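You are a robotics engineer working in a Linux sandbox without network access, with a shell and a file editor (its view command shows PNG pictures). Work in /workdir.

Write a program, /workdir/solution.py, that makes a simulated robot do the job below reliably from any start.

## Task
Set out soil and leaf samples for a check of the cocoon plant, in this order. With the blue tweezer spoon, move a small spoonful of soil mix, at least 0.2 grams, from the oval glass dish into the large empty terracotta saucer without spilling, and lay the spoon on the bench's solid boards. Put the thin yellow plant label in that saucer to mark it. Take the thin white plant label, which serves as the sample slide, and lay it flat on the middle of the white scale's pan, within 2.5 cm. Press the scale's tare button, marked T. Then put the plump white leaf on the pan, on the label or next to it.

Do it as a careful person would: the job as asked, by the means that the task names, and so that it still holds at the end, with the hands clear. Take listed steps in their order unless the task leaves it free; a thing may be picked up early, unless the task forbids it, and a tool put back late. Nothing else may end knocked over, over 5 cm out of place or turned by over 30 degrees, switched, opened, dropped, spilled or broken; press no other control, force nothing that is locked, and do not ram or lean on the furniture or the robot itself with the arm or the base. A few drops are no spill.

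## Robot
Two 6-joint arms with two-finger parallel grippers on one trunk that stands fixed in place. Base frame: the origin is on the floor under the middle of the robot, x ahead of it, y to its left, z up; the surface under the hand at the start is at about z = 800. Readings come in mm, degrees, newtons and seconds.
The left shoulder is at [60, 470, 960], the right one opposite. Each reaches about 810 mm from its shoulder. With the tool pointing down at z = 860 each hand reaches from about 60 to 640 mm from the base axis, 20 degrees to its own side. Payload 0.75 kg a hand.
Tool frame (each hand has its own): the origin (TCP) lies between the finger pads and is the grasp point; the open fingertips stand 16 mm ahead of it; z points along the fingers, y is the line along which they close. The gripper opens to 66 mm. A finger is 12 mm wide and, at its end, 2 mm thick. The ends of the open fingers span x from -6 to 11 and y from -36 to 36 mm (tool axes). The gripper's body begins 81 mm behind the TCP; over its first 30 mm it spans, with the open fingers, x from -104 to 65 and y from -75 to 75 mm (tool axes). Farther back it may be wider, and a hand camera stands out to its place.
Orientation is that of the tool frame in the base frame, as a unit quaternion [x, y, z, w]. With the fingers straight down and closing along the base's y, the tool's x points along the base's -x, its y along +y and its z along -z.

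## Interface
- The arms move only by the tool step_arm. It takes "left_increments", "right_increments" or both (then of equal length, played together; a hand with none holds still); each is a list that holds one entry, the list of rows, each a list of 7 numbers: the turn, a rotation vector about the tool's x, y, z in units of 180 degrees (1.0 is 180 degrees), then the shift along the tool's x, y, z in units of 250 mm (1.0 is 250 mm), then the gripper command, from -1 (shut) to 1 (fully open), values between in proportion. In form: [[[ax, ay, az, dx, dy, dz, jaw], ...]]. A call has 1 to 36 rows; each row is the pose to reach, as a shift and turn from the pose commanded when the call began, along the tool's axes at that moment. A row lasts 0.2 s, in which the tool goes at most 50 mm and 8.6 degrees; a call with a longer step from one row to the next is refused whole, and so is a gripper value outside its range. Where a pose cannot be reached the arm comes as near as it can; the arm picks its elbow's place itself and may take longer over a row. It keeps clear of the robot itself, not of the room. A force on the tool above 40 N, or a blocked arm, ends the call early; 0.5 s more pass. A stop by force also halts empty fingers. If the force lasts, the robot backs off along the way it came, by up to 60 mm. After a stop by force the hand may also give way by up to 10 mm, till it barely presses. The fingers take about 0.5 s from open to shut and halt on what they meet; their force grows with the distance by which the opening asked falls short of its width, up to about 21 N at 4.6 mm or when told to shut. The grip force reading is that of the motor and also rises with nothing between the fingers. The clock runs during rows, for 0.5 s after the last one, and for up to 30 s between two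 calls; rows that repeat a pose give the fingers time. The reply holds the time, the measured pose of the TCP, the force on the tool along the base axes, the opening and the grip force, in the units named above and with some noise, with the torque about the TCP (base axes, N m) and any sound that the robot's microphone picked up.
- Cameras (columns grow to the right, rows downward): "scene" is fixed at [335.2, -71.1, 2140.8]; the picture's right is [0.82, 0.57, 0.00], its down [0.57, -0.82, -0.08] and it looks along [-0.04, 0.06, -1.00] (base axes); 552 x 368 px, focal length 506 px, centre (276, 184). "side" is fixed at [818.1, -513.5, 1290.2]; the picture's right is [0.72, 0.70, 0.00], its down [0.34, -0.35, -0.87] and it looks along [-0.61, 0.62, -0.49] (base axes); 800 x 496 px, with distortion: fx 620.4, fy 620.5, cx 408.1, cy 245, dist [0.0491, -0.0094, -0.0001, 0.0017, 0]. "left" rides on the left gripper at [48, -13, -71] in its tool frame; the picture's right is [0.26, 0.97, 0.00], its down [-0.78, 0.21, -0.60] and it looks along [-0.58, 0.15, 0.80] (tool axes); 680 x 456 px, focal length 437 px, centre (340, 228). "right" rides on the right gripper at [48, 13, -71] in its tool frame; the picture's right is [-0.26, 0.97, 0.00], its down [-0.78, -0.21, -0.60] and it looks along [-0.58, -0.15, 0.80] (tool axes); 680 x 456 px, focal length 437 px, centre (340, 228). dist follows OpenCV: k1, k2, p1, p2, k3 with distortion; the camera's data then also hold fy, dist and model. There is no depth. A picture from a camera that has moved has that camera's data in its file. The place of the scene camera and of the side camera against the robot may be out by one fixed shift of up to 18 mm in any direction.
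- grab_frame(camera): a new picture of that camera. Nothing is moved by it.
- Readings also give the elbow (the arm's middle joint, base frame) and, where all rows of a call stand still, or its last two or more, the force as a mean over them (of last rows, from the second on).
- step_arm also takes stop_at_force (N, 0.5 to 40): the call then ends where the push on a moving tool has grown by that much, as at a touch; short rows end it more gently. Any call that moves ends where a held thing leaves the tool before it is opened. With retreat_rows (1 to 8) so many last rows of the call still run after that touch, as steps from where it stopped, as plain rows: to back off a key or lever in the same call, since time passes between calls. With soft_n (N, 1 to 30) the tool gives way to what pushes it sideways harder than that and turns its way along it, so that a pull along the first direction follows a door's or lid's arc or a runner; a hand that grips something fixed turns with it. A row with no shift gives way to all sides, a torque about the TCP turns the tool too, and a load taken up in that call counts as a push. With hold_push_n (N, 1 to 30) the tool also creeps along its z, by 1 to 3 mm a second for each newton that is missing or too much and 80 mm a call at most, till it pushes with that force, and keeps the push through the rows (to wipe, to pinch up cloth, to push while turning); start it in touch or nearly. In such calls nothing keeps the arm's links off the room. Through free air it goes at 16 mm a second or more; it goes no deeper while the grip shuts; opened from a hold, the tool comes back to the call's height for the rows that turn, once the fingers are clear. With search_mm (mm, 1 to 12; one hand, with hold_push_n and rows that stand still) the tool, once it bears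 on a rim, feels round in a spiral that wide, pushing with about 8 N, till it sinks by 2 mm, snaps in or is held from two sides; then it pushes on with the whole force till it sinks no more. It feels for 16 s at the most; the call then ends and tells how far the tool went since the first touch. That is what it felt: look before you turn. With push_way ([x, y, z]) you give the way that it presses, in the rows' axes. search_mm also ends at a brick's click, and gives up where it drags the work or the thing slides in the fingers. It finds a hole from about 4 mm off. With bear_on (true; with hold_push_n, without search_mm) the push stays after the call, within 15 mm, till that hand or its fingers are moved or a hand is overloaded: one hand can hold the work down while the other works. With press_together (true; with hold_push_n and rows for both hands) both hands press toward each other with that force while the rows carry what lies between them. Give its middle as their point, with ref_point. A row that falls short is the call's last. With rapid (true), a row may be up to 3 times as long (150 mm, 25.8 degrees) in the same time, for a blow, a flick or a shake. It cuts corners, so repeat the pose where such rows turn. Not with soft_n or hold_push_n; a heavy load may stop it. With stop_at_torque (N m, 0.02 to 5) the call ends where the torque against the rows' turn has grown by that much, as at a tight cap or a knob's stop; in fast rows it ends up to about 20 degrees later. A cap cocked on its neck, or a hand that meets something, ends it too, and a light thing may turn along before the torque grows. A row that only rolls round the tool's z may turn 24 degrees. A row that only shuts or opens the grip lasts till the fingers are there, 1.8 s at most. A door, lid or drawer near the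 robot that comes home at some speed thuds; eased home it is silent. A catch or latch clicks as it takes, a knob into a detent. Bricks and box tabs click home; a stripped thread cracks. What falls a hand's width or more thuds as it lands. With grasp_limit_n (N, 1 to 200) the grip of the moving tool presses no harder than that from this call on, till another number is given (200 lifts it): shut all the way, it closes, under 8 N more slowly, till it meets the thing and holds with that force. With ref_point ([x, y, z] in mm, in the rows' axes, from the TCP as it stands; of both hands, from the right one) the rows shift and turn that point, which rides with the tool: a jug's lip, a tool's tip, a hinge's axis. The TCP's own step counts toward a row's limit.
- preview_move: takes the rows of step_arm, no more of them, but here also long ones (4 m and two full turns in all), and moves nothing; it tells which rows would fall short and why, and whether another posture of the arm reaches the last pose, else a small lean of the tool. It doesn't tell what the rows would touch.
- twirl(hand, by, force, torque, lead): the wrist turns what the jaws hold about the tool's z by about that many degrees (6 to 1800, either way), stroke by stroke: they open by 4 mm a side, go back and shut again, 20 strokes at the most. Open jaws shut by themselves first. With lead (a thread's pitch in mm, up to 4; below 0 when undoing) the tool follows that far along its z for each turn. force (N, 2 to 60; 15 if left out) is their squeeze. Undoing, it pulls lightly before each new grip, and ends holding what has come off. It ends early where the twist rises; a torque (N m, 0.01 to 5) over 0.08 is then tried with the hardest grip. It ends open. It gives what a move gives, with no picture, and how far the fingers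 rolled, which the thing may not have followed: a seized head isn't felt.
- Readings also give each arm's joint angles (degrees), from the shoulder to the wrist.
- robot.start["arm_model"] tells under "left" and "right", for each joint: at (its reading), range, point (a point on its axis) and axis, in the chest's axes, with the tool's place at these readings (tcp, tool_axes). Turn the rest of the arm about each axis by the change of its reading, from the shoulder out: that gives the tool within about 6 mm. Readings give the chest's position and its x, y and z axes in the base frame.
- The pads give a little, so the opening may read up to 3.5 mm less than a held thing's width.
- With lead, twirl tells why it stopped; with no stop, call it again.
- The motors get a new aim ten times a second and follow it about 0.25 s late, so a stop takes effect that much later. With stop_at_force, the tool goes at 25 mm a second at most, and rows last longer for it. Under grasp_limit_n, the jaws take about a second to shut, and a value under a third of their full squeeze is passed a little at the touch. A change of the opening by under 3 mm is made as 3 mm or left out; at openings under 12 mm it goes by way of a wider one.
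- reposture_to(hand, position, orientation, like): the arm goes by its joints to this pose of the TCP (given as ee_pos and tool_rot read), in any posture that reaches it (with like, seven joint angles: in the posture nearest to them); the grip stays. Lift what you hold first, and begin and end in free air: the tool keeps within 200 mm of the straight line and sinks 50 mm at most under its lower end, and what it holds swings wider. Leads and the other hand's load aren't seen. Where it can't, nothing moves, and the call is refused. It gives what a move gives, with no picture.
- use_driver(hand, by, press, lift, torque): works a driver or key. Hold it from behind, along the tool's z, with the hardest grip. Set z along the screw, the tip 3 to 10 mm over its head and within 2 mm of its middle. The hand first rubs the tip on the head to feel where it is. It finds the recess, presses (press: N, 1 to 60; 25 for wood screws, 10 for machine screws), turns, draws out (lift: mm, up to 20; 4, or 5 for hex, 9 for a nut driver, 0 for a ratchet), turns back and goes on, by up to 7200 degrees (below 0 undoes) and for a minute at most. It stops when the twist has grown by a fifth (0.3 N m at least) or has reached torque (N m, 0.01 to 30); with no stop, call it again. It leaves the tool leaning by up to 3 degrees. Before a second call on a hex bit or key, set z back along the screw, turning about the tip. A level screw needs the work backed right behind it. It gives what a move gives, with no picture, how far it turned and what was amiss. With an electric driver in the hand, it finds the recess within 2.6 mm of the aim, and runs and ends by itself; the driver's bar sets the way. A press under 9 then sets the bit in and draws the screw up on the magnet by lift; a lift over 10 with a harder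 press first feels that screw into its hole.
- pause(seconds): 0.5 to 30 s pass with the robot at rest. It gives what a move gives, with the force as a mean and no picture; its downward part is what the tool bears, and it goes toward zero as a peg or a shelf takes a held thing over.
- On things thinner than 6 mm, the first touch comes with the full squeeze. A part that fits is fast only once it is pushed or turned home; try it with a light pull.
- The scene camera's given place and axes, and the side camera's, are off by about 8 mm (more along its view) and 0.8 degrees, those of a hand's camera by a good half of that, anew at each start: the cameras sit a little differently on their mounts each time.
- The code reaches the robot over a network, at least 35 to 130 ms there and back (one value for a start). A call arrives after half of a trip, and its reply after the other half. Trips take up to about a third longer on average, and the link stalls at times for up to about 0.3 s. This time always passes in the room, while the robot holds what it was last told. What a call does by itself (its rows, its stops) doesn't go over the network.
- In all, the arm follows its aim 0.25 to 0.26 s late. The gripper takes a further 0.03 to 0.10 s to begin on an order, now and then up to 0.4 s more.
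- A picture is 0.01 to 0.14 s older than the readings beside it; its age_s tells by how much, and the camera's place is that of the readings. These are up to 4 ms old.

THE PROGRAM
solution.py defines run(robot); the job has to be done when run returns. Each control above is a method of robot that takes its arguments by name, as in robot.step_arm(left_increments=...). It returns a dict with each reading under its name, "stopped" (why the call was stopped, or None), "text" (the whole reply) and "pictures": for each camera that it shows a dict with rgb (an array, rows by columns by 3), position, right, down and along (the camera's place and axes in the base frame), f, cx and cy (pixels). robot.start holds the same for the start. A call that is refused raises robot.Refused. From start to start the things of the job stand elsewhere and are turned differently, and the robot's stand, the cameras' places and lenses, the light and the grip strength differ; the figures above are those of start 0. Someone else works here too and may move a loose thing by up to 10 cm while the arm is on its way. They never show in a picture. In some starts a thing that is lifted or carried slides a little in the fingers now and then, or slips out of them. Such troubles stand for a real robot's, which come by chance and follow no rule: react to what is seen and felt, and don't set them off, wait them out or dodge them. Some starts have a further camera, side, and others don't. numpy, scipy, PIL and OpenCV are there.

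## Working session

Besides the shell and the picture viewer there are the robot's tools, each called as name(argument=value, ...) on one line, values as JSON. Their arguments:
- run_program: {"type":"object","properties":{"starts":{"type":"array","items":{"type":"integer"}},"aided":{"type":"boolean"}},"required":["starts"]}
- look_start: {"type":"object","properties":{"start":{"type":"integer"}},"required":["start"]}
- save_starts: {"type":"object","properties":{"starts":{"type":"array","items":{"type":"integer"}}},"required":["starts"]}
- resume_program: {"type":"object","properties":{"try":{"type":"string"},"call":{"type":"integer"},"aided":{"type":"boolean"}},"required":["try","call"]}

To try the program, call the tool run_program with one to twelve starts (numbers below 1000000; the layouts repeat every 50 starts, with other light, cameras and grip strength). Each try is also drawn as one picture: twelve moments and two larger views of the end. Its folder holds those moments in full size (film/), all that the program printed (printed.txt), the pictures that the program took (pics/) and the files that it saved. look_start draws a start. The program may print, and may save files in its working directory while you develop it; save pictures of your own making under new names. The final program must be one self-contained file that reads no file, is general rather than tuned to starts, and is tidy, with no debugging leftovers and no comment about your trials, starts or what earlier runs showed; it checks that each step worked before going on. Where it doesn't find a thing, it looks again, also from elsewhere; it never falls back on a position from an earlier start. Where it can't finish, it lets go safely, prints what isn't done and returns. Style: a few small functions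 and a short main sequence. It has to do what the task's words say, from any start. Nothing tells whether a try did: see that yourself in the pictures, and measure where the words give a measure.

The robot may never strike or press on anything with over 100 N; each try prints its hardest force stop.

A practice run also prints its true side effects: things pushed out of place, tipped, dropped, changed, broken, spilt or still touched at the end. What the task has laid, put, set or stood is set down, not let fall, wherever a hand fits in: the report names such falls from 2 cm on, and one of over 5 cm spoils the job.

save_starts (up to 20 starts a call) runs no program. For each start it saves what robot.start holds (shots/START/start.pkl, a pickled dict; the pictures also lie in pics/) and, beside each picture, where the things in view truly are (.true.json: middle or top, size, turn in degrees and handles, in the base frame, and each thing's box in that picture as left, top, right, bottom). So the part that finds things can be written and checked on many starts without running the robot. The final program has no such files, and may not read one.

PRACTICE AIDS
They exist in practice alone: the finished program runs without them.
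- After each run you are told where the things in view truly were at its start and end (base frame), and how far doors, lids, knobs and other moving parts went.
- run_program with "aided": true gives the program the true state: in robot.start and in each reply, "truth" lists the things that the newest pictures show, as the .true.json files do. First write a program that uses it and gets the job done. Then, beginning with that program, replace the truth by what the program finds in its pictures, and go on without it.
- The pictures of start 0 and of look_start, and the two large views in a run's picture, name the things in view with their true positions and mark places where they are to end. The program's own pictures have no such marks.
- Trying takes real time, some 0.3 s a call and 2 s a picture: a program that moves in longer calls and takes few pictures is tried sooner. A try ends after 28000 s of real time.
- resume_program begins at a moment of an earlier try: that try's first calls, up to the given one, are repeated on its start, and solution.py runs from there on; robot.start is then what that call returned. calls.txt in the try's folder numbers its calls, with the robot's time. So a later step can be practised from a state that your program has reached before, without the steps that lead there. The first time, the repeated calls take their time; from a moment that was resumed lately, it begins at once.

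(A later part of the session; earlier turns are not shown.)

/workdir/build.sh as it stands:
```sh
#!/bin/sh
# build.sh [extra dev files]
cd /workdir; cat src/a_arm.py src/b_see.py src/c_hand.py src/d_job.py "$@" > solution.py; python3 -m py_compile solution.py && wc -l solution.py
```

```bash
cd /workdir && cat src/b_see.py
```

```text
# ---------------------------------------------------------------- shapes, as lists of convex parts

def ring(rx, ry, z, x=0.0, y=0.0, count=32):
    around = np.linspace(0, 2 * np.pi, count, endpoint=False)
    return np.c_[x + rx * np.cos(around), y + ry * np.sin(around), np.full(count, z)]


def lathe(*profile):
    """Points of a round body with the profile (radius, z)."""
    return np.concatenate([ring(radius, radius, z) for radius, z in profile])


def bar(*sections):
    """Corners of a body with the cross-sections (x, y from, y to, z from, z to)."""
    return np.array([[x, y, z] for x, *span in sections for y in span[:2] for z in span[2:]], float)


def fingers(gap):
    """The two wedges and their knuckles, in the tool frame."""
    wedge = np.r_[bar((-5, 0.1, 1.7, 16, 16), (5, 0.1, 1.7, 16, 16)),
                  bar((-29.3, 6.8, 33.5, -54, -54), (18.8, 6.8, 33.5, -54, -54))]
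    knuckle = bar((15, 5, 27, -62, -36), (24, 6, 30, -60, -47), (26, 6, 30, -57, -51))
    return [(part + [0, gap / 2, 0]) * [1, s, 1] for part in (wedge, knuckle) for s in (1, -1)]


PRONG = bar((-73.8, 9.6, 10.4, -3, -1.6), (-35.4, 5.4, 7.2, -2.3, 4.9), (-4, 1.5, 4.1, -0.1, 6.3))
BOWL = bar((26.3, -4.1, 4.1, 0, 6.3), (36, -8.5, 8.5, 3.3, 6.3), (64, -8.5, 8.5, 3.3, 6.3), (71, -4.9, 4.9, 3.6, 6.3),
           (36, -3.1, 3.1, -3.6, -3.6), (64, -3.1, 3.1, -3.6, -3.6))
SPOON = [BOWL, bar((-4, -4.1, 4.1, -0.1, 6.3), (26.3, -4.1, 4.1, -0.1, 6.3)), PRONG, PRONG * [1, -1, 1]]
LABEL = [bar((-50, 0, 0, -0.5, 0.5), (-37, -8, 8, -0.5, 0.5), (50, -8, 8, -0.5, 0.5))]
SCALE = [np.concatenate([ring(20, 20, z, x, y, 16) for x, y, z in product((-89.6, 89.6), (-64.6, 64.6), (15, 17.8))])]
LEAF = [np.concatenate([ring(r, r, x, count=8)[:, ::-1]
                        for x, r in ((-23, 0.8), (-14, 4.6), (0, 5.8), (14, 4.6), (23, 0.8))])]

# height and pitch: how the thing lies; ways: how many headings along its length differ; least: overlap needed.
Kind = namedtuple("Kind", "colour parts height pitch ways least")
KINDS = {
    "saucer": Kind("clay", [lathe((67.7, 19.5), (68, 17.7), (58.4, 0))], 0, 0, 0, 0.88),
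    "small saucer": Kind("clay", [lathe((57, 17.8), (57.9, 15.1), (48.3, 0))], 0, 0, 0, 0.88),
    "pot": Kind("clay", [lathe((41, 60.5), (41, 48)), lathe((37.5, 48), (31.3, 1))], 0, 0, 0, 0.65),
    "soil": Kind("grainy", [ring(138, 96, 0)], 37, 0, 1, 0.8),
    "spoon": Kind("blue", SPOON, 5, 0, 2, 0.7),
    "yellow label": Kind("yellow", LABEL, 61, 0, 2, 0.8),
    "scale": Kind("white", SCALE, 0, 0, 1, 0.9),
    "white label": Kind("white", LABEL, 48.5, -76, 1, 0.8),
    "leaf": Kind("white", LEAF, 5, 0, 1, 0.68),
    "button": Kind("dark", [lathe((8.5, 18), (8.5, 20.5))], 0, 0, 0, 0.75),
}


def disc(radius):
    return cv2.getStructuringElement(cv2.MORPH_ELLIPSE, (2 * radius + 1, 2 * radius + 1))


def project(camera, points):
    local = apply(inverse(camera), points)
    return local[..., :2] / np.maximum(local[..., 2:], 3) * FOCAL + CENTRE


def rays(camera, pixels):
    return (np.asarray(pixels, float) - CENTRE) / FOCAL @ camera[:3, :2].T + camera[:3, 2]


def hit(camera, pixels, height=0.0):
    """Where the pixels' rays meet the level plane at that height over the bench."""
    ray = rays(camera, pixels)
    return camera[:3, 3] + ray * (BENCH + height - camera[2, 3]) / np.minimum(ray[..., 2:], -1e-3)


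def hulls(camera, parts):
    """The parts' outlines in the picture of a camera at that pose in their frame."""
    corners = [project(camera, part) for part in parts]
    return [c[cv2.convexHull(c.astype(np.float32), returnPoints=False)[:, 0]] for c in corners]


def filled(outlines, grow=0):
    mask = np.zeros(PIXELS.shape[:2], np.uint8)
    for outline in outlines:
        cv2.fillPoly(mask, [np.round(8 * outline).astype(np.int32)], 1, shift=3)
    return cv2.dilate(mask, disc(grow)) > 0


def outside(outlines, points):
    """How far each point lies outside the nearest of the convex outlines."""
    distances = []
    for outline in outlines:
        side = np.roll(outline, -1, 0) - outline
        normal = side[:, ::-1] * [1, -1] / (np.hypot(*side.T)[:, None] + 1e-9)
        distances.append((points @ normal.T - (outline * normal).sum(1)).max(1))
    return np.min(distances, 0)


def soften(misfit, slack):
    """Leaves misfits under slack as they are and takes the weight off larger ones."""
    return np.sign(misfit) * slack * np.sqrt(np.log1p((misfit / slack) ** 2))


def minimise(misfit, x, slacks):
    for slack in slacks:
        x = least_squares(misfit, x + 1e-3, args=(slack,), method="lm", max_nfev=15 * len(x), xtol=1e-3, ftol=1e-3).x
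    return x


def fit(camera, parts, edge, frame, spread, slacks=(12, 4, 1.2)):
    """Nudges frame, about as far as spread allows each way, till the parts' outline meets the edge points."""
    basis = np.diag(np.array(spread, float))[np.array(spread) > 0]

    def misfit(x, slack):
        return np.r_[soften(outside(hulls(inverse(nudged(frame, x @ basis)) @ camera, parts), edge), slack), x]

    return nudged(frame, minimise(misfit, np.zeros(len(basis)), slacks) @ basis)


# ---------------------------------------------------------------- reading one picture

Blob = namedtuple("Blob", "mask edge")
Sighting = namedtuple("Sighting", "name frame match edge view")


def blobs(score, free):
    """The patches where score is positive, each with points on the free part of its edge."""
    inner = cv2.erode(free.astype(np.uint8), disc(2), borderValue=0, borderType=cv2.BORDER_CONSTANT) > 0
    fine = cv2.resize(np.where(free, score, -1).astype(np.float32), None, fx=3, fy=3) > 0
    fine = cv2.morphologyEx(fine.astype(np.uint8), cv2.MORPH_OPEN, disc(1))
    found = []
    for contour in cv2.findContours(fine, cv2.RETR_EXTERNAL, cv2.CHAIN_APPROX_NONE)[0]:
        points = (contour[:, 0] - 1) / 3
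        edge = points[inner[tuple(np.round(points).astype(int).T[::-1])]]
        if cv2.contourArea(contour) > 9 * 60 and len(edge) > 40:
            found.append(Blob(filled([points]) & free, edge[::max(2, len(edge) // 80)]))
    return found


class View:
    """A picture of a hand's camera, with the motor angles at which it was taken."""

    def __init__(self, hand, rgb, q, gap):
        self.hand, self.rgb, self.q, self.gap, self.held = hand, rgb, q, gap, hand.held

    def camera(self):
        return self.hand.camera(self.q, self.hand.errors)

    def outlines(self, name, frame):
        return hulls(inverse(frame) @ self.camera(), KINDS[name].parts)

    def free(self, name=None):
        """The pixels that show neither the fingers nor what the named thing could run together with."""
        free, known = ~filled(hulls(self.hand.mount, fingers(self.gap)), 4), self.hand.known
        if self.held and self.held.name != name:
            free &= ~filled(hulls(self.held.tool @ self.hand.mount, KINDS[self.held.name].parts), 10)
        if name == "leaf" and "scale" in known:
            free &= ~filled(self.outlines("scale", known["scale"]), 3)
        if name == "white label" and "pot" in known:
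            free &= filled(self.outlines("pot", known["pot"])) | self.hand.on_boards(hit(self.camera(), PIXELS))
        return free

    def colour(self, name):
        """A map that is positive where the picture has that colour, judged against the wood's."""
        smooth = cv2.GaussianBlur(self.rgb.astype(np.float32), (0, 0), 0.8)
        r, g, b = np.log((smooth + 6) / (self.hand.wood + 6)).transpose(2, 0, 1).astype(np.float32)
        if name == "clay":
            return r - g - 0.25
        if name == "blue":
            return b - r - 0.55
        if name == "yellow":
            return np.minimum(g - b - 0.3, 0.12 - (r - g))
        if name == "white":
            cool = np.where(smooth[..., 0] > 248, 1.7 * (b - g), b - r)
            return np.minimum.reduce([np.maximum(cool - 0.115, (smooth[..., 2] - 248) / 100), g + 0.8, 0.45 - cool])
        if name == "dark":
            return cv2.morphologyEx(g, cv2.MORPH_BLACKHAT, np.ones((101, 101))) - 0.55
        if name == "grainy":
            size = int(np.clip(2400 / (self.camera()[2, 3] - BENCH), 7, 16))
            pits = cv2.morphologyEx(g, cv2.MORPH_BLACKHAT, disc(size)) > 0.3
            grain = cv2.morphologyEx(pits.astype(np.uint8), cv2.MORPH_CLOSE, disc(size + 4)) & (g < 0.1) | ~self.free()
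            return cv2.morphologyEx(cv2.medianBlur(grain, 21), cv2.MORPH_OPEN, disc(20)) - 0.5
        return np.minimum.reduce([0.07 - np.abs(r - g), 0.1 - np.abs(b - r), g + 0.7])

    def find(self, name, height=None):
        """Where the picture shows things of that kind on the boards, the best match first."""
        kind, camera, free, found = KINDS[name], self.camera(), self.free(name), []
        height = kind.height if height is None else height
        patches = blobs(self.colour(kind.colour), free)
        for patch in patches:
            spots = hit(camera, PIXELS[patch.mask], height + np.concatenate(kind.parts)[:, 2].mean())[:, :2]
            centre = np.median(spots, 0)
            along = centre - camera[:2, 3] if kind.pitch else np.linalg.eigh(np.cov(spots.T))[1][:, 1]
            for way in range(max(kind.ways, 1) * self.hand.on_boards(centre, 25)):
                frame = pose([*centre, BENCH + height], heading(yaw_of(along) + 180 * way, kind.pitch))
                if 0.25 < patch.mask.sum() / (1 + (filled(self.outlines(name, frame)) & free).sum()) < 2:
                    frame = fit(camera, kind.parts, patch.edge, frame, [0, 0, 90 * bool(kind.ways), 100, 100, 0])
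                    found.append(self.judge(name, frame, [patch], patches, free, 0.4))
        return sorted((seen for seen in found if seen.match > kind.least), key=lambda seen: -seen.match)

    def judge(self, name, frame, own, patches, free, share):
        """Scores by overlap how well a thing at frame explains its own patches, less if under that share is in view."""
        outlines = self.outlines(name, frame)
        shown, edge = filled(outlines) & free, np.concatenate([patch.edge for patch in own])
        whole = sum(cv2.contourArea(outline.astype(np.float32)) for outline in outlines[:2])
        either = np.logical_or.reduce([shown] + [patch.mask for patch in own])
        overlap = sum((shown & patch.mask).sum() for patch in patches) / either.sum()
        match = overlap * min(1, shown.sum() / (share * whole + 1))
        return Sighting(name, frame, match, edge[np.abs(outside(outlines, edge)) < 6], self)

    def track(self, name, frame, spread=(0, 0, 3, 3, 3, 0), axes=np.eye(4)):
        """Fits a thing that should be at about frame, with its freedom given along those axes; None if it is not."""
        free = self.free(name)
        shown = filled(self.outlines(name, frame), 6)
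        own = [patch for patch in blobs(self.colour(KINDS[name].colour), free) if (patch.mask & shown).any()]
        if not own:
            return None
        edge = np.concatenate([patch.edge for patch in own])
        frame = axes @ fit(inverse(axes) @ self.camera(), KINDS[name].parts, edge, inverse(axes) @ frame, spread)
        seen = self.judge(name, frame, own, own, free, 0)
        return seen if seen.match > 0.55 else None

    def plan_view(self, image, frame, xs, ys):
        """The image as it lies in the frame's x-y plane, with one column for each x and one row for each y."""
        x, y = np.meshgrid(xs, ys)
        pixels = project(self.camera(), apply(frame, np.dstack([x, y, 0 * x]))).astype(np.float32)
        return cv2.remap(image.astype(np.float32), pixels, None, cv2.INTER_LINEAR)

    def grey(self):
        return np.log(self.rgb.mean(2, dtype=np.float32) + 10)

    def seams(self):
        """Two pixels on each of the dark joints between the boards."""
        camera, bench = self.camera(), pose([0, 0, BENCH])
        xs, ys = np.arange(200, 700, 0.5), np.arange(-600, 600, 1.0)
        x, y = np.meshgrid(xs, ys)
        wood = cv2.medianBlur(((self.colour("wood") > 0) & self.free()).astype(np.uint8), 13)
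        wood = self.plan_view(cv2.erode(wood, disc(5)), bench, xs, ys) > 0.99
        wood &= np.hypot(x - camera[0, 3], y - camera[1, 3]) < 520
        grey = cv2.GaussianBlur(self.plan_view(self.grey(), bench, xs, ys), (0, 0), 1.2, sigmaY=3)
        before, after = np.roll(grey, 1, 1), np.roll(grey, -1, 1)
        depth = np.minimum(np.roll(grey, 6, 1), np.roll(grey, -6, 1)) - grey
        ridge = wood & (depth > 0.022) & (grey <= before) & (grey < after)
        pieces = cv2.connectedComponents(ridge.astype(np.uint8))[1]
        ridge &= np.bincount(pieces.ravel())[pieces] > 22
        x = x[ridge] + 0.25 * (before - after)[ridge] / (before - 2 * grey + after)[ridge]
        return [project(camera, np.c_[ends, [BENCH, BENCH]]) for ends in straight_lines(x, y[ridge])]


def straight_lines(x, y):
    """Two points on each line, nearly along y, that many of the given points lie on."""
    while len(x) > 40:
        tries = (np.abs(x - x[i] - slope * (y - y[i])) < 1
                 for i in range(0, len(x), 15) for slope in np.arange(-0.2, 0.2, 0.005))
        on = near = max(tries, key=np.sum)
        if near.sum() <= 40:
            return
        for _ in range(2):
            line = np.polyfit(y[on], x[on], 1)
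            off = np.abs(x - np.polyval(line, y))
            on = off < max(0.6, np.sort(off)[20])
        ends = y[on].mean() + np.array([-1, 1]) * y[on].std()
        yield np.c_[np.polyval(line, ends), ends]
        x, y = x[(off > 8) & ~near], y[(off > 8) & ~near]


# ---------------------------------------------------------------- calibration

def wood_colour(views):
    """The warmer of the pale colours on the bench."""
    colours = np.concatenate([cv2.blur(view.rgb, (3, 3))[:230:4, ::4].reshape(-1, 3) for view in views]) + 1.0
    warmth = np.log(colours[:, 0] / colours[:, 2])
    pale = (colours.min(1) > 0.55 * np.percentile(colours.min(1), 80)) & (np.abs(warmth - 0.15) < 0.3)
    low, high = np.percentile(warmth[pale], [60, 85])
    return np.median(colours[pale & (warmth > low) & (warmth < high)], 0)


def true_mount(mount, views):
    """How the camera sits against the fingertips, which stay dark in all pictures."""
    still = np.sort([view.rgb.mean(2) for view in views], 0)[-len(views) // 4]
    dark = blobs(np.percentile(still, [15, 60]).mean() - still, np.ones(still.shape, bool))
    edge = np.concatenate([patch.edge for patch in dark if patch.mask.sum() > 5000])
    return inverse(fit(mount, fingers(OPEN)[:2], edge, np.eye(4), [0.5, 0.5, 0.5, 8, 8, 8], (30, 10, 3, 1))) @ mount


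def grouped(sightings):
    """The sightings gathered by thing and place, the best attested first."""
    groups = []
    for seen in sorted(sightings, key=lambda seen: -seen.match):
        same = [group for group in groups if group[0].name == seen.name and distance(group[0].frame, seen.frame) < 25]
        if same:
            same[0].append(seen)
        else:
            groups.append([seen])
    return sorted(groups, key=lambda group: -sum(seen.match ** 4 for seen in group))


def seam_places(seams):
    """The x of each seam, and the x from which they lie whole boards away."""
    places = np.array([hit(view.camera(), line)[:, 0].mean() for view, line in seams])
    return places, np.angle(np.exp(2j * np.pi * places / BOARD).sum()) * BOARD / (2 * np.pi)


def adjust(hand, seams, groups, slacks):
    """Finds the arm's errors with which all pictures agree; with no groups, only on the seams' direction."""
    views = {view for view, _ in seams} | {seen.view for group in groups for seen in group}
    places, origin = seam_places(seams)
    places = origin + BOARD * np.round((places - origin) / BOARD)
    count = len(ERROR_SPREAD)

    def misfit(x, slack):
        cameras = {view: hand.camera(view.q, x[:count] * ERROR_SPREAD) for view in views}
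        pieces = [x[:count], x[count:] / 100]
        for (view, line), place in zip(seams, places + x[count]):
            camera = cameras[view]
            place = place if groups else hit(camera, line)[:, 0].mean()
            normal = np.cross([0, 1, 0], [place, 0, BENCH] - camera[:3, 3])
            pieces.append(1.5 * soften(rays(camera, line) @ normal * FOCAL / np.hypot(*normal @ camera[:3, :2]), slack))
        for group, (yaw, dx, dy) in zip(groups, x[count + 1:].reshape(-1, 3)):
            local = inverse(nudged(group[0].frame, [0, 0, yaw, dx, dy, 0]))
            for seen in group:
                outlines = hulls(local @ cameras[seen.view], KINDS[seen.name].parts)
                pieces.append(0.3 * soften(outside(outlines, seen.edge[::2]), slack))
        return np.concatenate(pieces)

    start = np.r_[hand.errors / ERROR_SPREAD, np.zeros(1 + 3 * len(groups))]
    hand.errors = minimise(misfit, start, slacks)[:count] * ERROR_SPREAD
```

```bash
cd /workdir && cat src/c_hand.py
```

```text
# ---------------------------------------------------------------- one arm with its camera

# Views of an arm's half of the bench: x, distance from the middle, camera range, inward yaw and lean.
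SURVEY = [(400, 260, 380, 0, -10), (320, 270, 340, 40, -10), (400, 30, 380, 50, 5), (560, 200, 360, 20, 20),
          (450, 250, 300, 80, 20), (330, 280, 300, 110, 10), (450, 330, 330, 45, -8), (570, 330, 330, -25, 10),
          (600, 220, 290, 0, 28), (430, 250, 280, -35, -10)]
# What a hand has to keep clear of: half length, half width, rounding and height.
BLOCKS = {"saucer": (0, 0, 68, 20), "small saucer": (0, 0, 58, 18), "pot": (0, 0, 42, 62),
          "soil": (48, 0, 115, 53), "scale": (90, 65, 20, 19)}
SUPPORTS = {"yellow label": "pot", "button": "scale"}
# How things are held: the squeeze, and the least and the greatest gap that the fingers then read.
GRIPS = {"spoon": (200, 4, 11), "yellow label": (5, 13, 18), "white label": (5, 13, 18), "leaf": (3, 6, 24)}

Held = namedtuple("Held", "name tool origin")     # the tool in the thing's frame; the frame it was taken from
Way = namedtuple("Way", "cost poses opening")     # one way to do something: tool poses to go through


def hand_points(gap):
    """Points along the fingers and under their rack and the housings on both sides of it, in the tool frame."""
    edges = [np.linspace(wedge[:8:2], wedge[8::2], 9).reshape(-1, 3) for wedge in fingers(gap)[:2]]
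    rack = list(product((-28, 28), np.linspace(-75, 75, 7), [-72]))
    housings = [(x, y, z) for x, z in ((-112, -115), (-100, -90), (-65, -100), (48, -64), (65, -80)) for y in (-28, 0, 28)]
    return np.concatenate(edges + [rack, housings])


def hover(tool):
    """The pose from which the fingers come down to tool."""
    return raised(tool @ pose([0, 0, -25]), 15)


class Hand(Arm):
    """An arm with what its camera has shown of the bench and what its fingers hold."""

    def __init__(self, robot, side, landmarks, others):
        super().__init__(robot, side)
        self.landmarks, self.names = landmarks, landmarks + others
        self.wood = self.front = self.held = None
        self.known, self.guesses, self.holes = {}, [], []

    def on_boards(self, points, margin=0):
        return np.abs(points[..., 0] - self.front - 2 * BOARD) < 2 * BOARD + margin

    def outward(self, frame):
        return yaw_of(frame[:3, 3] - self.chain.shoulder)

    def go(self, goal, opening=OPEN, within=None):
        """Goes to goal over everything on the boards; a held thing goes in straight lines."""
        if not self.held:
            return self.travel(goal, opening, within)
        self.rise()
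        self.move(self.above(goal), goal, speed=22, within=within)
        self.check_grip()

    def park(self):
        self.go(tip_pose([300, 380 * self.sign, 1060]))

    def look(self):
        rgb = self.robot.grab_frame(camera=self.side)["pictures"][self.side]["rgb"]
        return View(self, rgb, self.joints(), self.read("finger_gap"))

    def view_pose(self, point, reach, axes, row=140):
        """The pose with those axes from which the camera shows point at that range, in that row of its picture."""
        ray = rays(pose(axes=axes) @ self.mount, [340, row])
        return pose(point - axes @ self.mount[:3, 3] - reach * ray / np.linalg.norm(ray), axes)

    def look_at(self, frame, reach):
        """A picture of the place; a held spoon stays as it is turned."""
        if self.held and self.held.name == "spoon":
            choices = [self.tool(self.aim)]
        else:
            choices = [tip_pose([0, 0, 0], self.outward(frame), lean) for lean in (0, -15, 15, -30, 30, 45)]
        for choice in choices:
            goal = self.view_pose(frame[:3, 3], reach, choice[:3, :3], 90 if self.held else 140)
            if goal[0, 3] > 150 and self.strain([goal]) < np.inf:
                self.go(goal)
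                break
        return self.look()

    def survey(self):
        """Looks over this half of the bench; the first time, that also calibrates the arm."""
        views = []
        for x, y, reach, yaw, lean in SURVEY:
            axes = tip_pose([0, 0, 0], -self.sign * yaw, lean)[:3, :3]
            self.go(self.view_pose(np.array([x, self.sign * y, BENCH]), reach, axes))
            views.append(self.look())
        if self.front is None:
            self.calibrate(views)
        self.guesses = [group[0] for group in grouped(self.sight(views, self.names))]
        self.known.update({seen.name: seen.frame for seen in reversed(self.guesses)})

    def sight(self, views, names):
        """What the views show of those kinds; a patch counts for the kind that explains it best."""
        found = []
        for view in views:
            rivals = sorted((seen for name in names for seen in view.find(name)), key=lambda seen: -seen.match)
            found += [seen for k, seen in enumerate(rivals)
                      if not any(np.ptp([seen.edge.mean(0), rival.edge.mean(0)], 0).max() < 25
                                 and KINDS[seen.name].colour == KINDS[rival.name].colour for rival in rivals[:k])]
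        return [seen for seen in found if seen.name != "pot" or self.sign * seen.frame[1, 3] > 0]

    def calibrate(self, views):
        self.wood = wood_colour(views)
        self.mount = true_mount(self.mount, views)
        seams = [(view, line) for view in views for line in view.seams()]
        if len(seams) < 6:
            raise Trouble("too few board seams are in view")
        adjust(self, seams, [], (8, 2))
        for slacks in ((8, 2), (1, 0.5), None):
            places, origin = seam_places(seams)
            self.front = 185 + (origin - 185) % BOARD
            seams = [seam for seam, x in zip(seams, places) if x < self.front + 3.6 * BOARD]
            if slacks:
                groups = grouped([seen for seen in self.sight(views, self.landmarks) if seen.match > 0.85])
                adjust(self, seams, [group for group in groups if len(group) > 1], slacks)

    def find_near(self, name, frame, reach):
        """The thing as a picture that is centred on it shows it, or None if it is nowhere near frame."""
        for factor in (1, 1.7, 1, 1):
            found = [seen for seen in self.look_at(frame, reach * factor).find(name)
                     if distance(seen.frame, frame) < 150]
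            if found and factor == 1 and distance(found[0].frame, frame) < 25:
                return found[0]
            if not found and factor > 1:
                break
            frame = found[0].frame if found else frame
        return None

    def locate(self, name):
        """Looks at the thing afresh, and searches for it if it is not where it was last seen."""
        reach = 190 + 1.1 * np.ptp(np.concatenate(KINDS[name].parts)[:, 1])
        for search in range(3):
            if search and not self.held:
                self.survey()
            places = [self.known[name]] if name in self.known else []
            places += [seen.frame for seen in self.guesses if seen.name == name][1:3]
            for place in places:
                seen = self.find_near(name, place, reach)
                if seen:
                    self.known[name] = seen.frame
                    return seen
        raise Trouble(f"the {name} was not found")

    def room(self, points, but=None):
        """How far the points stay from the known things, but one, and from what may stand beyond them."""
        x, y, z = (points - [self.front, 0, BENCH]).T
        names = BLOCKS.keys() & self.known.keys()
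        outermost = max([self.sign * self.known[name][1, 3] for name in names
                         if self.known[name][0, 3] > self.front + 2.7 * BOARD], default=0)
        spare = [np.maximum(4 * BOARD + 10 - x, z - 170),                                     # the rack behind
                 np.maximum.reduce([2.4 * BOARD - x, outermost + 130 - self.sign * y, z - 120])]   # the row of pots
        for name in names - {but}:
            *half, rounding, height = BLOCKS[name]
            local = apply(inverse(self.known[name]), points)[:, :2]
            beside = np.linalg.norm(np.maximum(np.abs(local) - half, 0), axis=1) - rounding
            spare.append(np.maximum(beside, z - height))
        return np.min(spare, 0)

    def strain(self, poses):
        """What it costs that the arm comes near its wrist's dead point on the way through the poses."""
        if not all(map(self.in_reach, poses)):
            return np.inf
        over = self.above(poses[0])
        q = self.aim if self.held else self.posture(over)
        aims = None if q is None else self.path(q, [over, *poses], 60, 15)
        bend = 0 if aims is None else np.degrees(np.abs(np.array(aims)[:, 4]).min())
        return max(0, 25 - bend) / 4 if bend > 14 else np.inf

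    def choose(self, ways, into=None):
        """The way that costs least, counting strain and a lack of room, except in the thing that it leads into."""
        load = apply(inverse(self.held.tool), np.concatenate(KINDS[self.held.name].parts)) if self.held else np.zeros((0, 3))

        def with_room(way):
            points = np.concatenate([apply(frame, np.r_[hand_points(way.opening), load]) for frame in way.poses])
            lack = max(0, 12 - self.room(points, into).min())
            return way._replace(cost=way.cost + 0.2 * lack + 0.05 * lack ** 2)

        best = Way(np.inf, None, None)
        for way in sorted(map(with_room, ways), key=lambda way: way.cost):
            if way.cost >= best.cost:
                break
            best = min(best, way._replace(cost=way.cost + self.strain(way.poses)), key=lambda way: way.cost)
        if best.poses is None:
            raise Trouble(f"the {self.side} arm has no way to get there")
        return best

    def approach(self, name, ways):
        """Goes to the start of the best of ways(the thing's pose) and checks the thing from there; gives the rest."""
        for _ in range(3):
            frame = self.known[name]
            way = self.choose(ways(frame), SUPPORTS.get(name, name))
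            self.go(way.poses[0], way.opening, within=2)
            view = self.look()
            seen = view.track(name, frame)
            if seen and distance(seen.frame, frame) < 10:
                self.known[name] = seen.frame
                return [seen.frame @ inverse(frame) @ later for later in way.poses[1:]]
            self.locate(name)
        raise Trouble(f"the {name} is not where it was seen")

    def check_grip(self):
        name = self.held.name
        if not GRIPS[name][1] < self.read("finger_gap") < GRIPS[name][2]:
            raise Trouble(f"the {name} is not between the fingers")

    def take(self, name, grasps):
        """Picks the thing up in the best of the ways that grasps(its pose) offers."""
        self.locate(name)
        grasp, = self.approach(name, grasps)
        self.move(grasp, speed=8, within=1)
        self.grip(0, 8, grasp_limit_n=GRIPS[name][0])
        self.held = Held(name, inverse(self.known[name]) @ self.tool(), self.known[name])
        self.check_grip()
        self.move(hover(grasp), speed=10)
        self.check_grip()

    def setting(self, cost, frame):
        """The way that sets the held thing down at frame."""
        tool = frame @ self.held.tool
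        return Way(cost, [raised(tool, 40), tool], GRIPS[self.held.name][2] + 10)

    def set_down(self, tool):
        """Lowers the hand to that pose, lets go and rises."""
        self.move(tool, speed=6, within=1)
        self.check_grip()
        self.grip(self.read("finger_gap") + 12, 4)
        self.known[self.held.name], self.held = tool @ inverse(self.held.tool), None
        self.move(hover(tool), speed=10)

    def recover(self):
        """Puts back what the fingers still hold, and leaves them open and clear of everything."""
        if self.held and self.read("finger_gap") > 3:
            tool = raised(self.held.origin @ self.held.tool, 1)
            self.rise()
            self.move(self.above(tool), hover(tool), tool, speed=15, within=1)
        self.held = None
        self.grip(max(26, self.read("finger_gap")), 4)
        self.rise()
```

```bash
cd /workdir && cat src/d_job.py; cat dev/hook.py; cat dev/res.py
```

```text
# ---------------------------------------------------------------- the job

LIP = pose([-71, 0, 0])       # the spoon's frame as seen from the lip of its bowl
FLOOR = 5.0                   # height of the saucer's floor
TWO_GRAINS = 150              # square mm that two of the largest grains cover, each of nearly 0.2 g
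# The lip's way through the soil and over the saucer's floor: distance along the heading, height and pitch.
SCOOP = [(-85, 65, 20), (-30, 28, 35), (-15, 8, 35), (12, -17, 35), (22, -17, 25), (25, 8, 10), (27, 38, -4)]
POUR = [(0, 70, -4), (2, 32, 0), (7, 23, 30), (10, 23, 60), (10, 25, 85)]
SPOON_POINTS = np.concatenate([np.linspace([-73, y, 0], [71, y, 0], 12) for y in (-10, 10)])


def wrapped(degrees):
    return (degrees + 180) % 360 - 180


def grasp_way(cost, tool, opening):
    return Way(cost, [hover(tool), tool], opening)


def spoon_grasps(frame):
    """By the neck, if possible with the fingers leaning so far toward the bowl that it can be dipped and tipped."""
    return [grasp_way(abs(lean - 38) / 5, tip_pose(apply(frame, [10, 0, -1]), yaw_of(frame[:3, 0]), lean), 26)
            for lean in (38, 20, 10, 0, -15)]


def spoon_course(point, yaw, course, swing=0):
    """The spoon's poses when its lip follows a course laid out from the point, swinging round as it tips upright."""
    return [pose(point, heading(yaw)) @ pose([along, 0, z], heading(swing * pitch / 90, pitch)) @ LIP
            for along, z, pitch in course]


def scoop(hand):
    """Dips the spoon at a fresh spot, well away from the dish's wall."""
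    soil, ways = hand.known["soil"], []
    for dx, dy, yaw, flatter in product(range(-105, 106, 15), range(-60, 61, 10), range(0, 180, 15), (0, 5, 10)):
        spoons = spoon_course(apply(soil, [dx, dy, 0]), yaw, np.minimum(SCOOP, [99, 99, 35 - flatter]))
        points = np.concatenate([apply(spoon, SPOON_POINTS) for spoon in spoons])
        low = apply(inverse(soil), points[points[:, 2] < BENCH + 62])
        outermost = np.hypot(low[:, 0] / 138, low[:, 1] / 96).max()
        if outermost < 0.9:
            poses = [spoon @ hand.held.tool for spoon in spoons]
            dug = sum(max(0, 30 - distance(poses[-1], hole)) for hole in hand.holes)
            ways.append(Way(10 * max(outermost, 0.6) + abs(yaw - 75) / 60 + flatter / 3 + dug / 5, poses, 8))
    start, *stroke = hand.choose(ways, "soil").poses
    hand.go(start, within=2)
    seen = hand.look().track("soil", soil)
    if not seen or distance(seen.frame, soil) > 25:
        raise Trouble("the dish is not where it was seen")
    hand.holes.append(stroke[-1])
    hand.move(*stroke, speed=6, spin=3, wait=3)


def pour(hand):
    """Tips the spoon low over the saucer and then, a little higher, past upright so that no grain stays in it."""
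    def ways(saucer):
        for yaw, swing, height in product(range(0, 140, 10), range(0, 106, 15), (40, 55)):
            spoons = spoon_course(apply(saucer, [0, 0, FLOOR]), yaw, POUR + [(5, height, 105)], swing)
            cost = abs(yaw - 75) / 30 + abs(swing - 45) / 60 + (height - 40) / 10
            yield Way(cost, [spoon @ hand.held.tool for spoon in spoons], 8)

    poses = hand.approach("saucer", ways)
    hand.move(*poses, speed=7, spin=4, wait=5)
    hand.move(raised(poses[1], 70), speed=15)


def lay_spoon(hand):
    """Lays the held spoon near its old place, along the boards and clear of everything else."""
    ways = []
    for yaw, dx, dy in product(range(70, 131, 15), range(-60, 61, 15), range(-150, 61, 15)):
        frame = pose([*hand.held.origin[:2, 3] + [dx, dy], BENCH + 6], heading(yaw))
        points = apply(frame, SPOON_POINTS)
        if hand.on_boards(points, -20).all() and hand.room(points).min() > 20:
            ways.append(hand.setting(abs(yaw - 100) / 15 + np.hypot(dx, dy) / 30, frame))
    over, tool = hand.choose(ways).poses
    hand.go(over)
    hand.set_down(tool)


def granules(view, saucer):
    """Points, one for each square mm, where the saucer's floor is covered by something grey or dark."""
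    floor, span = raised(saucer, FLOOR + 3), np.arange(-56, 56.1, 0.5)
    x, y = np.meshgrid(span, span)
    red = np.log(view.rgb[..., 0] + 10.0)
    dark = cv2.morphologyEx(view.plan_view(red, floor, span, span), cv2.MORPH_BLACKHAT, disc(20)) > 0.35
    grey = view.plan_view(view.colour("clay"), floor, span, span) < -0.1
    covered = (dark | grey) & (view.plan_view(view.free(), floor, span, span) > 0.99) & (np.hypot(x, y) < 54)
    covered = cv2.morphologyEx(covered.astype(np.uint8), cv2.MORPH_OPEN, disc(3)) > 0
    return apply(floor, np.c_[x[covered], y[covered], 0 * x[covered]])[::4]


def soil_in_saucer(hand):
    seen = hand.locate("saucer")
    return granules(seen.view, seen.frame)


def soil_in_bowl(spoon):
    """How many square mm of the bowl of the spoon in that sighting are not blue."""
    blue = spoon.view.plan_view(spoon.view.colour("blue"), raised(spoon.frame, 5), np.arange(34, 65.0), np.arange(-4, 5.0))
    return np.sum(blue < -0.25)


def move_soil(hand):
    for _ in range(5):
        enough = len(soil_in_saucer(hand)) > TWO_GRAINS
        if enough and soil_in_bowl(hand.locate("spoon")) < 12:
            return
        hand.locate("soil")
        hand.take("spoon", spoon_grasps)
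        if hand.held.tool[0, 2] < np.sin(np.radians(33)):
            lay_spoon(hand)
            hand.take("spoon", spoon_grasps)
        if not enough:
            scoop(hand)
        pour(hand)
        lay_spoon(hand)
    raise Trouble("too little soil has reached the saucer, or some has stayed in the spoon")


def leave_spoon(hand):
    for _ in range(3):
        points = apply(hand.locate("spoon").frame, SPOON_POINTS)
        if hand.on_boards(points).all() and hand.room(points).min() > 0:
            return
        hand.take("spoon", spoon_grasps)
        lay_spoon(hand)
    raise Trouble("the spoon does not lie on the boards")


def mark_saucer(hand):
    def grasps(frame):
        return [grasp_way(abs(wrapped(yaw - hand.outward(frame))) / 90 + abs(lean - 25) / 10,
                          tip_pose(apply(frame, [0, 0, -3.5]), yaw, lean), 30)
                for yaw in yaw_of(frame[:3, 0]) + np.array([0, 180]) for lean in (25, 15, 5)]

    def places(saucer):
        for swing, aside in product(range(-90, 91, 15), (0, 8, -8)):
            frame = pose([*saucer[:2, 3], BENCH + FLOOR + 7], heading(yaw_of(hand.held.origin[:3, 0]) + swing))
            frame = frame @ pose([0, aside, 0])
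            x, y, _ = np.abs(apply(inverse(frame), apply(saucer, soil))).T
            yield hand.setting(abs(swing) / 60 + abs(aside) / 16 + np.sum(y < np.where(x < 12, 20, 10)) / 15, frame)

    soil = soil_in_saucer(hand)
    soil = apply(inverse(hand.known["saucer"]), soil)
    hand.take("yellow label", grasps)
    hand.set_down(*hand.approach("saucer", places))
    found = hand.look_at(hand.known["saucer"], 260).find("yellow label", FLOOR + 2)
    if not found or distance(found[0].frame, hand.known["saucer"]) > 30:
        raise Trouble("the yellow label does not lie in the saucer")


def pan_of(hand, scale):
    """The frame of the pan's middle, with x pointing away from the scale's button."""
    away = apply(inverse(scale), hand.known["button"][:3, 3])[0] < 0
    return scale @ pose(axes=heading(0 if away else 180)) @ pose([18, 0, 17.8])


def marks_on_pan(hand):
    """A map of the pan, in half mm, of how much darker than its surroundings each spot is."""
    pan = pan_of(hand, hand.known["scale"])
    view, span = hand.look_at(pan, 260), np.arange(-62, 62.1, 0.5)
    grey = view.plan_view(view.grey(), pan, span, span)
    free = view.plan_view(view.free(), pan, span, span) > 0.99
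    return cv2.morphologyEx(np.where(free, grey, np.median(grey[free])), cv2.MORPH_BLACKHAT, disc(25))


def lay_slide(hand):
    def grasps(frame):
        return [grasp_way(abs(lean - 60) / 5, tip_pose(apply(frame, [38, 0, -4]), yaw_of(frame[:3, 0]), lean), 32)
                for lean in (60, 50, 70)]

    def places(scale):
        centre = pan_of(hand, scale)[:3, 3] + [0, 0, 7]
        return [hand.setting(abs(swing) / 30, pose(centre, heading(yaw_of(hand.held.origin[:3, 0]) + swing)))
                for swing in range(-90, 91, 15)]

    hand.locate("button")
    hand.locate("scale")
    hand.take("white label", grasps)
    hand.set_down(*hand.approach("scale", places))
    writing = np.argwhere(marks_on_pan(hand) > 0.5)[:, ::-1] / 2 - 62
    if len(writing) < 80 or np.linalg.norm(writing.mean(0)) > 35:
        raise Trouble("the white label does not lie on the middle of the pan")


def press_tare(hand):
    def presses(button):
        tools = [(abs(swing) / 45, tip_pose(apply(button, [0, 0, 20.5]), hand.outward(button) + swing))
                 for swing in (0, 45, -45)]
        return [Way(cost, [raised(tool, 25), tool], 20) for cost, tool in tools]

    hand.locate("button")
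    tool, = hand.approach("button", presses)
    hand.grip(0, 4, grasp_limit_n=200)
    hand.move(raised(tool, 5), speed=8, within=1)
    clicked = any("click" in hand.move(raised(tool, -depth), speed=3) for depth in (3, 6, 9, 13, 17))
    hand.move(raised(tool, 30), speed=10)
    if not clicked:
        raise Trouble("the tare button did not click")


def add_leaf(hand):
    def grasps(frame):
        for flip, twist, lean, tilt in product((0, 180), (0, 20, -20, 40, -40), (10, -5, 25, -25, 40), (0, 10, -10, 20, -20)):
            yaw = yaw_of(frame[:3, 0]) + flip + twist
            tool = tip_pose(frame[:3, 3], yaw, lean, tilt)
            tool = raised(tool, BENCH + 1 - apply(tool, hand_points(12))[:, 2].min())
            cost = abs(twist) / 10 + abs(lean - 10) / 20 + abs(tilt) / 5 + abs(wrapped(yaw - hand.outward(frame))) / 90
            yield grasp_way(cost, tool, 24 + 0.3 * abs(twist))

    def places(scale):
        pan = pan_of(hand, scale)
        slide = pose(pan[:3, 3], heading(yaw_of(hand.known["white label"][:3, 0])))
        for yaw, aside in product(range(0, 360, 30), (20, -20)):
            way = hand.setting(0, slide @ pose([0, aside, 6.5], heading(yaw)))
            twist = wrapped(yaw_of(way.poses[0][:3, 1]) - 90 - hand.outward(pan))
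            yield way._replace(cost=2 * abs(np.sin(np.radians(yaw))) + abs(twist) / 90)

    before = marks_on_pan(hand)
    hand.take("leaf", grasps)
    hand.set_down(*hand.approach("scale", places))
    new = marks_on_pan(hand) - cv2.dilate(before, disc(5))
    if np.sum(new > 0.08) < 300:
        raise Trouble("the leaf does not lie on the pan")


def worked(robot, action, *arguments):
    try:
        action(*arguments)
        return True
    except (Trouble, robot.Refused, ValueError) as trouble:
        print(f"{action.__name__}: {trouble}")
        return False


def attempt(robot, hand, step):
    """Tries a step a few times, letting go safely after each failure; tells whether it worked."""
    for _ in range(4):
        if (hand.front is not None or worked(robot, hand.survey)) and worked(robot, step, hand):
            return True
        worked(robot, hand.recover)
    return False


def run(robot):
    right = Hand(robot, "right", ["saucer", "pot"], ["soil", "spoon", "yellow label"])
    left = Hand(robot, "left", ["scale", "button", "small saucer"], ["pot", "soil", "white label", "leaf"])
    steps = [(right, move_soil, "soil into the saucer"), (right, leave_spoon, "spoon onto the boards"),
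             (right, mark_saucer, "yellow label into the saucer"), (left, lay_slide, "white label onto the pan"),
             (left, press_tare, "tare"), (left, add_leaf, "leaf onto the pan")]
    working = left
    while steps:
        hand, step, _ = steps[0]
        if hand is not working:
            worked(robot, working.park)
            working = hand
        if not attempt(robot, hand, step):
            break
        steps.pop(0)
    worked(robot, working.park)
    print("Not done: " + ", ".join(words for *_, words in steps) if steps else "All done.")


# ======================= DEV ONLY: logging against the truth
import pickle, time, traceback, os
_H = []; _T = {}; _LOOKS = []; _LOG = []; _T0 = time.process_time()
_NAMES = {"spoon": "tweezer spoon", "saucer": "pot saucer", "soil": "oval glass dish", "scale": "kitchen scale", "leaf": "cocoon plant leaf",
          "button": "kitchen scale tare button", "small saucer": "fertiliser saucer"}
def _note(truth):
    for t in truth or []:
        if "centre" not in t: continue
        n = t["name"]
        if n == "plant label": n = "white label" if t["centre"][1] > 20 else "yellow label"
        if n == "little terracotta pot": n = "potL" if t["centre"][1] > 20 else "potR"
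        if n in _T and np.linalg.norm(np.subtract(_T[n]["centre"], t["centre"])) > 3 and "prong" not in n and not any(h.held and _NAMES.get(h.held.name, h.held.name) in (n, "") or h.held and "label" in h.held.name and "label" in n for h in _H):
            _say("    ~", n, _T[n]["centre"], "->", t["centre"], t.get("yaw"), t.get("tilt"))
        _T[n] = dict(t, _n=_N[0])
def _tr(name, side="right"):
    if name == "pot": name = "potL" if side == "left" else "potR"
    return _T.get(_NAMES.get(name, name))
def _f(frame): return "(%.1f %.1f %.1f | %.0f %.0f)" % (*frame[:3, 3], yaw_of(frame[:3, 0]), -np.degrees(np.arcsin(frame[2, 0])))
def _ts(name, side):
    t = _tr(name, side)
    return "" if t is None else "true %s y%s t%s" % (t["centre"], t.get("yaw"), t.get("tilt"))
_OUT = open("dev.txt", "w")
def _say(*a): print("[%d %.0fs]" % (_N[0], _N[1]), *a, file=_OUT, flush=True)
def print(*a, file=None, **k):
    import builtins
    builtins.print(*a, file=file, **k)
    if file is None: _say("PRINT", *a)
_N = [0, 0]
class _Spy:
    def __init__(s, r): s.r = r; s.start = r.start; s.Refused = r.Refused; _note(r.start.get("truth"))
    def __getattr__(s, k):
        f = getattr(s.r, k)
        def g(**kw):
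            out = f(**kw); _N[0] += 1; _N[1] = out.get("time", _N[1]); _note(out.get("truth"))
            if "heard" in out.get("text", ""): _say([l for l in out["text"].split("\n") if "heard" in l])
            if out.get("stopped"): _say("STOP", out["stopped"])
            return out
        return g
def _wrap(cls, name, after):
    f = getattr(cls, name)
    def g(self, *a, **k):
        out = f(self, *a, **k); after(self, out, *a, **k); return out
    setattr(cls, name, g)
def _look(h, v):
    _LOOKS.append(dict(n=_N[0], side=h.side, q=v.q, gap=v.gap, held=None if h.held is None else tuple(h.held), truth=dict(_T), known=dict(h.known),
                       errors=h.errors.copy(), mount=h.mount.copy(), wood=h.wood, front=h.front, by=[f.name for f in traceback.extract_stack()[-7:-2]]))
_wrap(Hand, "look", _look)
_REL = {}
def _rel(h, *a, **k):
    if not h.held: return
    t = _tr(h.held.name)
    if t and t.get("_n") == _N[0]:
        E = h.tool() @ inverse(h.held.tool); r = apply(E, [0, 0, 0]) - t["centre"]
        _say("      held", h.held.name, np.round(-r @ E[:3, :3], 1), "yaw/tilt", t.get("yaw"), t.get("tilt"), "exp", _f(E), "gap", h.read("finger_gap"))
_wrap(Hand, "look", _rel)
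_wrap(Hand, "__init__", lambda h, *a: _H.append(h))
_mp = marks_on_pan
def marks_on_pan(h):
    o = _mp(h); cv2.imwrite("marks_%03d.png" % _N[0], np.uint8(np.clip(o * 400, 0, 255))); w = np.argwhere(o > 0.5)[:, ::-1] / 2 - 62
    _say("  marks >.5", len(w), np.round(w.mean(0)) if len(w) else "", ">.08", int((o > .08).sum())); return o
_wrap(Hand, "survey", lambda h, o: _say("survey", h.side, "front %.1f" % h.front, "cpu %.0f" % (time.process_time() - _T0), "; ".join("%s %.2f %.0f,%.0f" % (s.name, s.match, *s.frame[:2, 3]) for s in h.guesses)))
_wrap(Hand, "locate", lambda h, o, n: _say("locate", n, _f(o.frame), "m%.2f" % o.match, _ts(n, h.side)))
_wrap(Hand, "choose", lambda h, o, w, *a: _say("  way cost %.1f room %.0f" % (o.cost, h.room(np.concatenate([apply(f, hand_points(o.opening)) for f in o.poses]), *a).min()), "z axis", np.round(o.poses[-1][:3, 2], 2)))
_wrap(View, "track", lambda v, o, n, f, *a, **k: _say("  track", n, None if o is None else "%s m%.2f d%.1f" % (_f(o.frame), o.match, distance(o.frame, f)), _ts(n, v.hand.side)))
_wrap(Arm, "grip", lambda h, o, op, *a, **k: _say("  grip", round(op), "->", o, "tip", np.round(apply(h.tool(), [0, 0, TIP]), 1)))
def _sent(h, o, aims, **k): _LOG.append((h.side, h.aim.copy(), h.direction.copy(), h.joints(), h.chain.solve(h.command, h.aim)[0], _N[0]))
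_wrap(Arm, "send", _sent)
_sb = soil_in_bowl
def soil_in_bowl(s):
    o = _sb(s); _say("  bowl", o); return o
_gr = granules
def granules(v, s):
    o = _gr(v, s); _say("  granules", len(o), np.round(o.mean(0)) if len(o) else ""); return o
_run = run
def run(robot):
    try:
        (globals().get("_test") or _run)(_Spy(robot))
    except Exception:
        print(traceback.format_exc())
    finally:
        st = {k: v for k, v in robot.start.items() if k != "pictures"}
        pickle.dump((st, _LOOKS, _LOG), open("log.pkl", "wb")); _say("cpu %.0f" % (time.process_time() - _T0))
def _resume(robot, run, n, side="right"):
    """rebuilds a Hand as it was at the look with spy number <= n"""
    import types
    st, L, G = pickle.load(open("/workdir/" + run + "/log.pkl", "rb"))
    l = [l for l in L if l["side"] == side and l["n"] <= n][-1]
    names = (["saucer", "pot"], ["soil", "spoon", "yellow label"]) if side == "right" else (["scale", "button", "small saucer"], ["pot", "soil", "white label", "leaf"])
    h = Hand(types.SimpleNamespace(start=st), side, *names); h.robot = robot
    h.errors, h.mount, h.wood, h.front, h.known = l["errors"], l["mount"], l["wood"], l["front"], l["known"]
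    h.held = l["held"] and Held(*l["held"]); h.opening = 0 if h.held else 66
    h.reply = robot.pause(seconds=0.5); h.rest(); h.anchor()
    return h
```

```bash
cd /workdir && ./build.sh dev/hook.py && ls runs | tail -5
```

```text
1229 solution.py
019_start1
020_start1
021_start1
022_start1
023_start1
```

run_program(starts=[0,16], aided=true)

```text
start 0: the program ran to its end; ended at 387 s after 189 calls; force stops 0; side effects: none; picture: runs/024_start0/film.png
truly, at the start (base frame, mm): tweezer spoon middle [270.0, -167.0, 805.0], turned 85.0 degrees; oval glass dish middle [410.0, 45.0, 826.0], turned 0.0 degrees; pot saucer middle [430.0, -160.0, 810.0], turned -90.0 degrees; potting bench top [460.0, 0.0, 800.0], turned -90.0 degrees; plant label middle [570.0, -130.0, 861.0], turned 0.0 degrees; plant label middle [576.0, 220.0, 848.0], turned 0.0 degrees; kitchen scale pan top [408.0, 290.0, 818.0], turned -90.0 degrees; kitchen scale tare button middle [304.0, 235.0, 819.0], slid to -0.0 (shut 0.0, open 2.0); cocoon plant leaf middle [535.0, 279.0, 805.0], turned -129.0 degrees; sprung prong of the tweezer spoon middle [261.0, -194.0, 805.0], turned to -0.0 degrees (shut 0.0, open 15.0); kitchen scale middle [390.0, 290.0, 809.0], turned -90.0 degrees; little terracotta pot middle [570.0, -130.0, 830.0], turned -90.0 degrees; shrivelled leaf middle [543.0, -232.0, 803.0], turned -55.0 degrees; tool drawer middle [416.0, 0.0, 705.0], slid to 0.0 (shut 0.0, open 320.0); little terracotta pot middle [620.0, 220.0, 830.0], turned -90.0 degrees; cream glazed pot middle [575.0, -385.0, 858.0], turned -90.0 degrees
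truly, at the end (base frame, mm): tweezer spoon middle [269.0, -173.0, 805.0], turned 100.0 degrees; oval glass dish middle [410.0, 45.0, 826.0], turned 0.0 degrees; pot saucer middle [430.0, -160.0, 810.0], turned -90.0 degrees; potting bench top [460.0, 0.0, 800.0], turned -90.0 degrees; plant label middle [439.0, -162.0, 805.0], turned 91.0 degrees; plant label middle [409.0, 292.0, 818.0], turned -1.0 degrees; kitchen scale pan top [408.0, 290.0, 818.0], turned -90.0 degrees; kitchen scale tare button middle [304.0, 235.0, 819.0], slid to -0.0 (shut 0.0, open 2.0); cocoon plant leaf middle [409.0, 312.0, 823.0], turned -2.0 degrees; kitchen scale middle [390.0, 290.0, 809.0], turned -90.0 degrees; sprung prong of the tweezer spoon middle [267.0, -201.0, 805.0], turned to -0.0 degrees (shut 0.0, open 15.0); cream glazed pot middle [575.0, -385.0, 858.0], turned -90.0 degrees; lid middle [600.0, 555.0, 894.0], turned -90.0 degrees; shrivelled leaf middle [543.0, -232.0, 803.0], turned -55.0 degrees; pebble cup middle [575.0, -545.0, 838.0], turned -90.0 degrees; fertiliser jar middle [600.0, 555.0, 849.0], turned -90.0 degrees
truly, parts that move: kitchen scale tare button slides from 0 (shut) to 2 (open) mm: -0 at the start, -0 to 1.7 on the way, -0 at the end; sprung prong of the tweezer spoon turns from 0 (shut) to 15 (open) degrees: -0 at the start, -0 to -0 on the way, -0 at the end; tool drawer slides from 0 (shut) to 320 (open) mm: 0 at the start, 0 to 0 on the way, 0 at the end; cloth drawer slides from 0 (shut) to 320 (open) mm: 0 at the start, 0 to 0 on the way, 0 at the end
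All done.

start 16: the program ran to its end; ended at 593 s after 284 calls; force stops 1, the hardest at 40 N; side effects: none; picture: runs/024_start16/film.png
truly, at the start (base frame, mm): tweezer spoon middle [327.0, -356.0, 805.0], turned 139.0 degrees; oval glass dish middle [460.0, -55.0, 826.0], turned 0.0 degrees; pot saucer middle [480.0, -260.0, 810.0], turned -90.0 degrees; potting bench top [510.0, -100.0, 800.0], turned -90.0 degrees; plant label middle [620.0, -230.0, 861.0], turned 0.0 degrees; plant label middle [626.0, 120.0, 848.0], turned 0.0 degrees; kitchen scale pan top [458.0, 190.0, 818.0], turned -90.0 degrees; kitchen scale tare button middle [354.0, 135.0, 819.0], slid to -0.0 (shut 0.0, open 2.0); cocoon plant leaf middle [718.0, 198.0, 805.0], turned 49.0 degrees; kitchen scale middle [440.0, 190.0, 809.0], turned -90.0 degrees; sprung prong of the tweezer spoon middle [343.0, -379.0, 805.0], turned to -0.0 degrees (shut 0.0, open 15.0); little terracotta pot middle [620.0, -230.0, 830.0], turned -90.0 degrees; shrivelled leaf middle [593.0, -332.0, 803.0], turned -55.0 degrees
truly, at the end (base frame, mm): tweezer spoon middle [349.0, -305.0, 805.0], turned 100.0 degrees; oval glass dish middle [460.0, -55.0, 826.0], turned 0.0 degrees; pot saucer middle [480.0, -260.0, 810.0], turned -90.0 degrees; potting bench top [510.0, -100.0, 800.0], turned -90.0 degrees; plant label middle [480.0, -270.0, 805.0], turned 1.0 degrees; plant label middle [458.0, 192.0, 818.0], turned 3.0 degrees; kitchen scale pan top [458.0, 190.0, 818.0], turned -90.0 degrees; kitchen scale tare button middle [354.0, 135.0, 819.0], slid to -0.0 (shut 0.0, open 2.0); cocoon plant leaf middle [459.0, 217.0, 823.0], turned -76.0 degrees; sprung prong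 of the tweezer spoon middle [347.0, -333.0, 805.0], turned to -0.0 degrees (shut 0.0, open 15.0); kitchen scale middle [440.0, 190.0, 809.0], turned -90.0 degrees; lid middle [650.0, 455.0, 894.0], turned -90.0 degrees; shrivelled leaf middle [593.0, -332.0, 803.0], turned -55.0 degrees; cream glazed pot middle [625.0, -485.0, 858.0], turned -90.0 degrees; fertiliser jar middle [650.0, 455.0, 849.0], turned -90.0 degrees; little terracotta pot middle [620.0, -230.0, 830.0], turned -90.0 degrees
truly, parts that move: kitchen scale tare button slides from 0 (shut) to 2 (open) mm: -0 at the start, -0 to 2 on the way, -0 at the end; sprung prong of the tweezer spoon turns from 0 (shut) to 15 (open) degrees: -0 at the start, -0 to -0 on the way, -0 at the end; label drawer slides from 0 (shut) to 320 (open) mm: 0 at the start, 0 to 0 on the way, 0 at the end; tool drawer slides from 0 (shut) to 320 (open) mm: 0 at the start, 0 to 0 on the way, 0 at the end
add_leaf: the leaf is not between the fingers
add_leaf: the left arm was stopped: stopped in row 8 (left hand): the force on the tool passed its limit at 40 N (the readings are from after the stop); the commanded pose is now the measured one
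All done.
```

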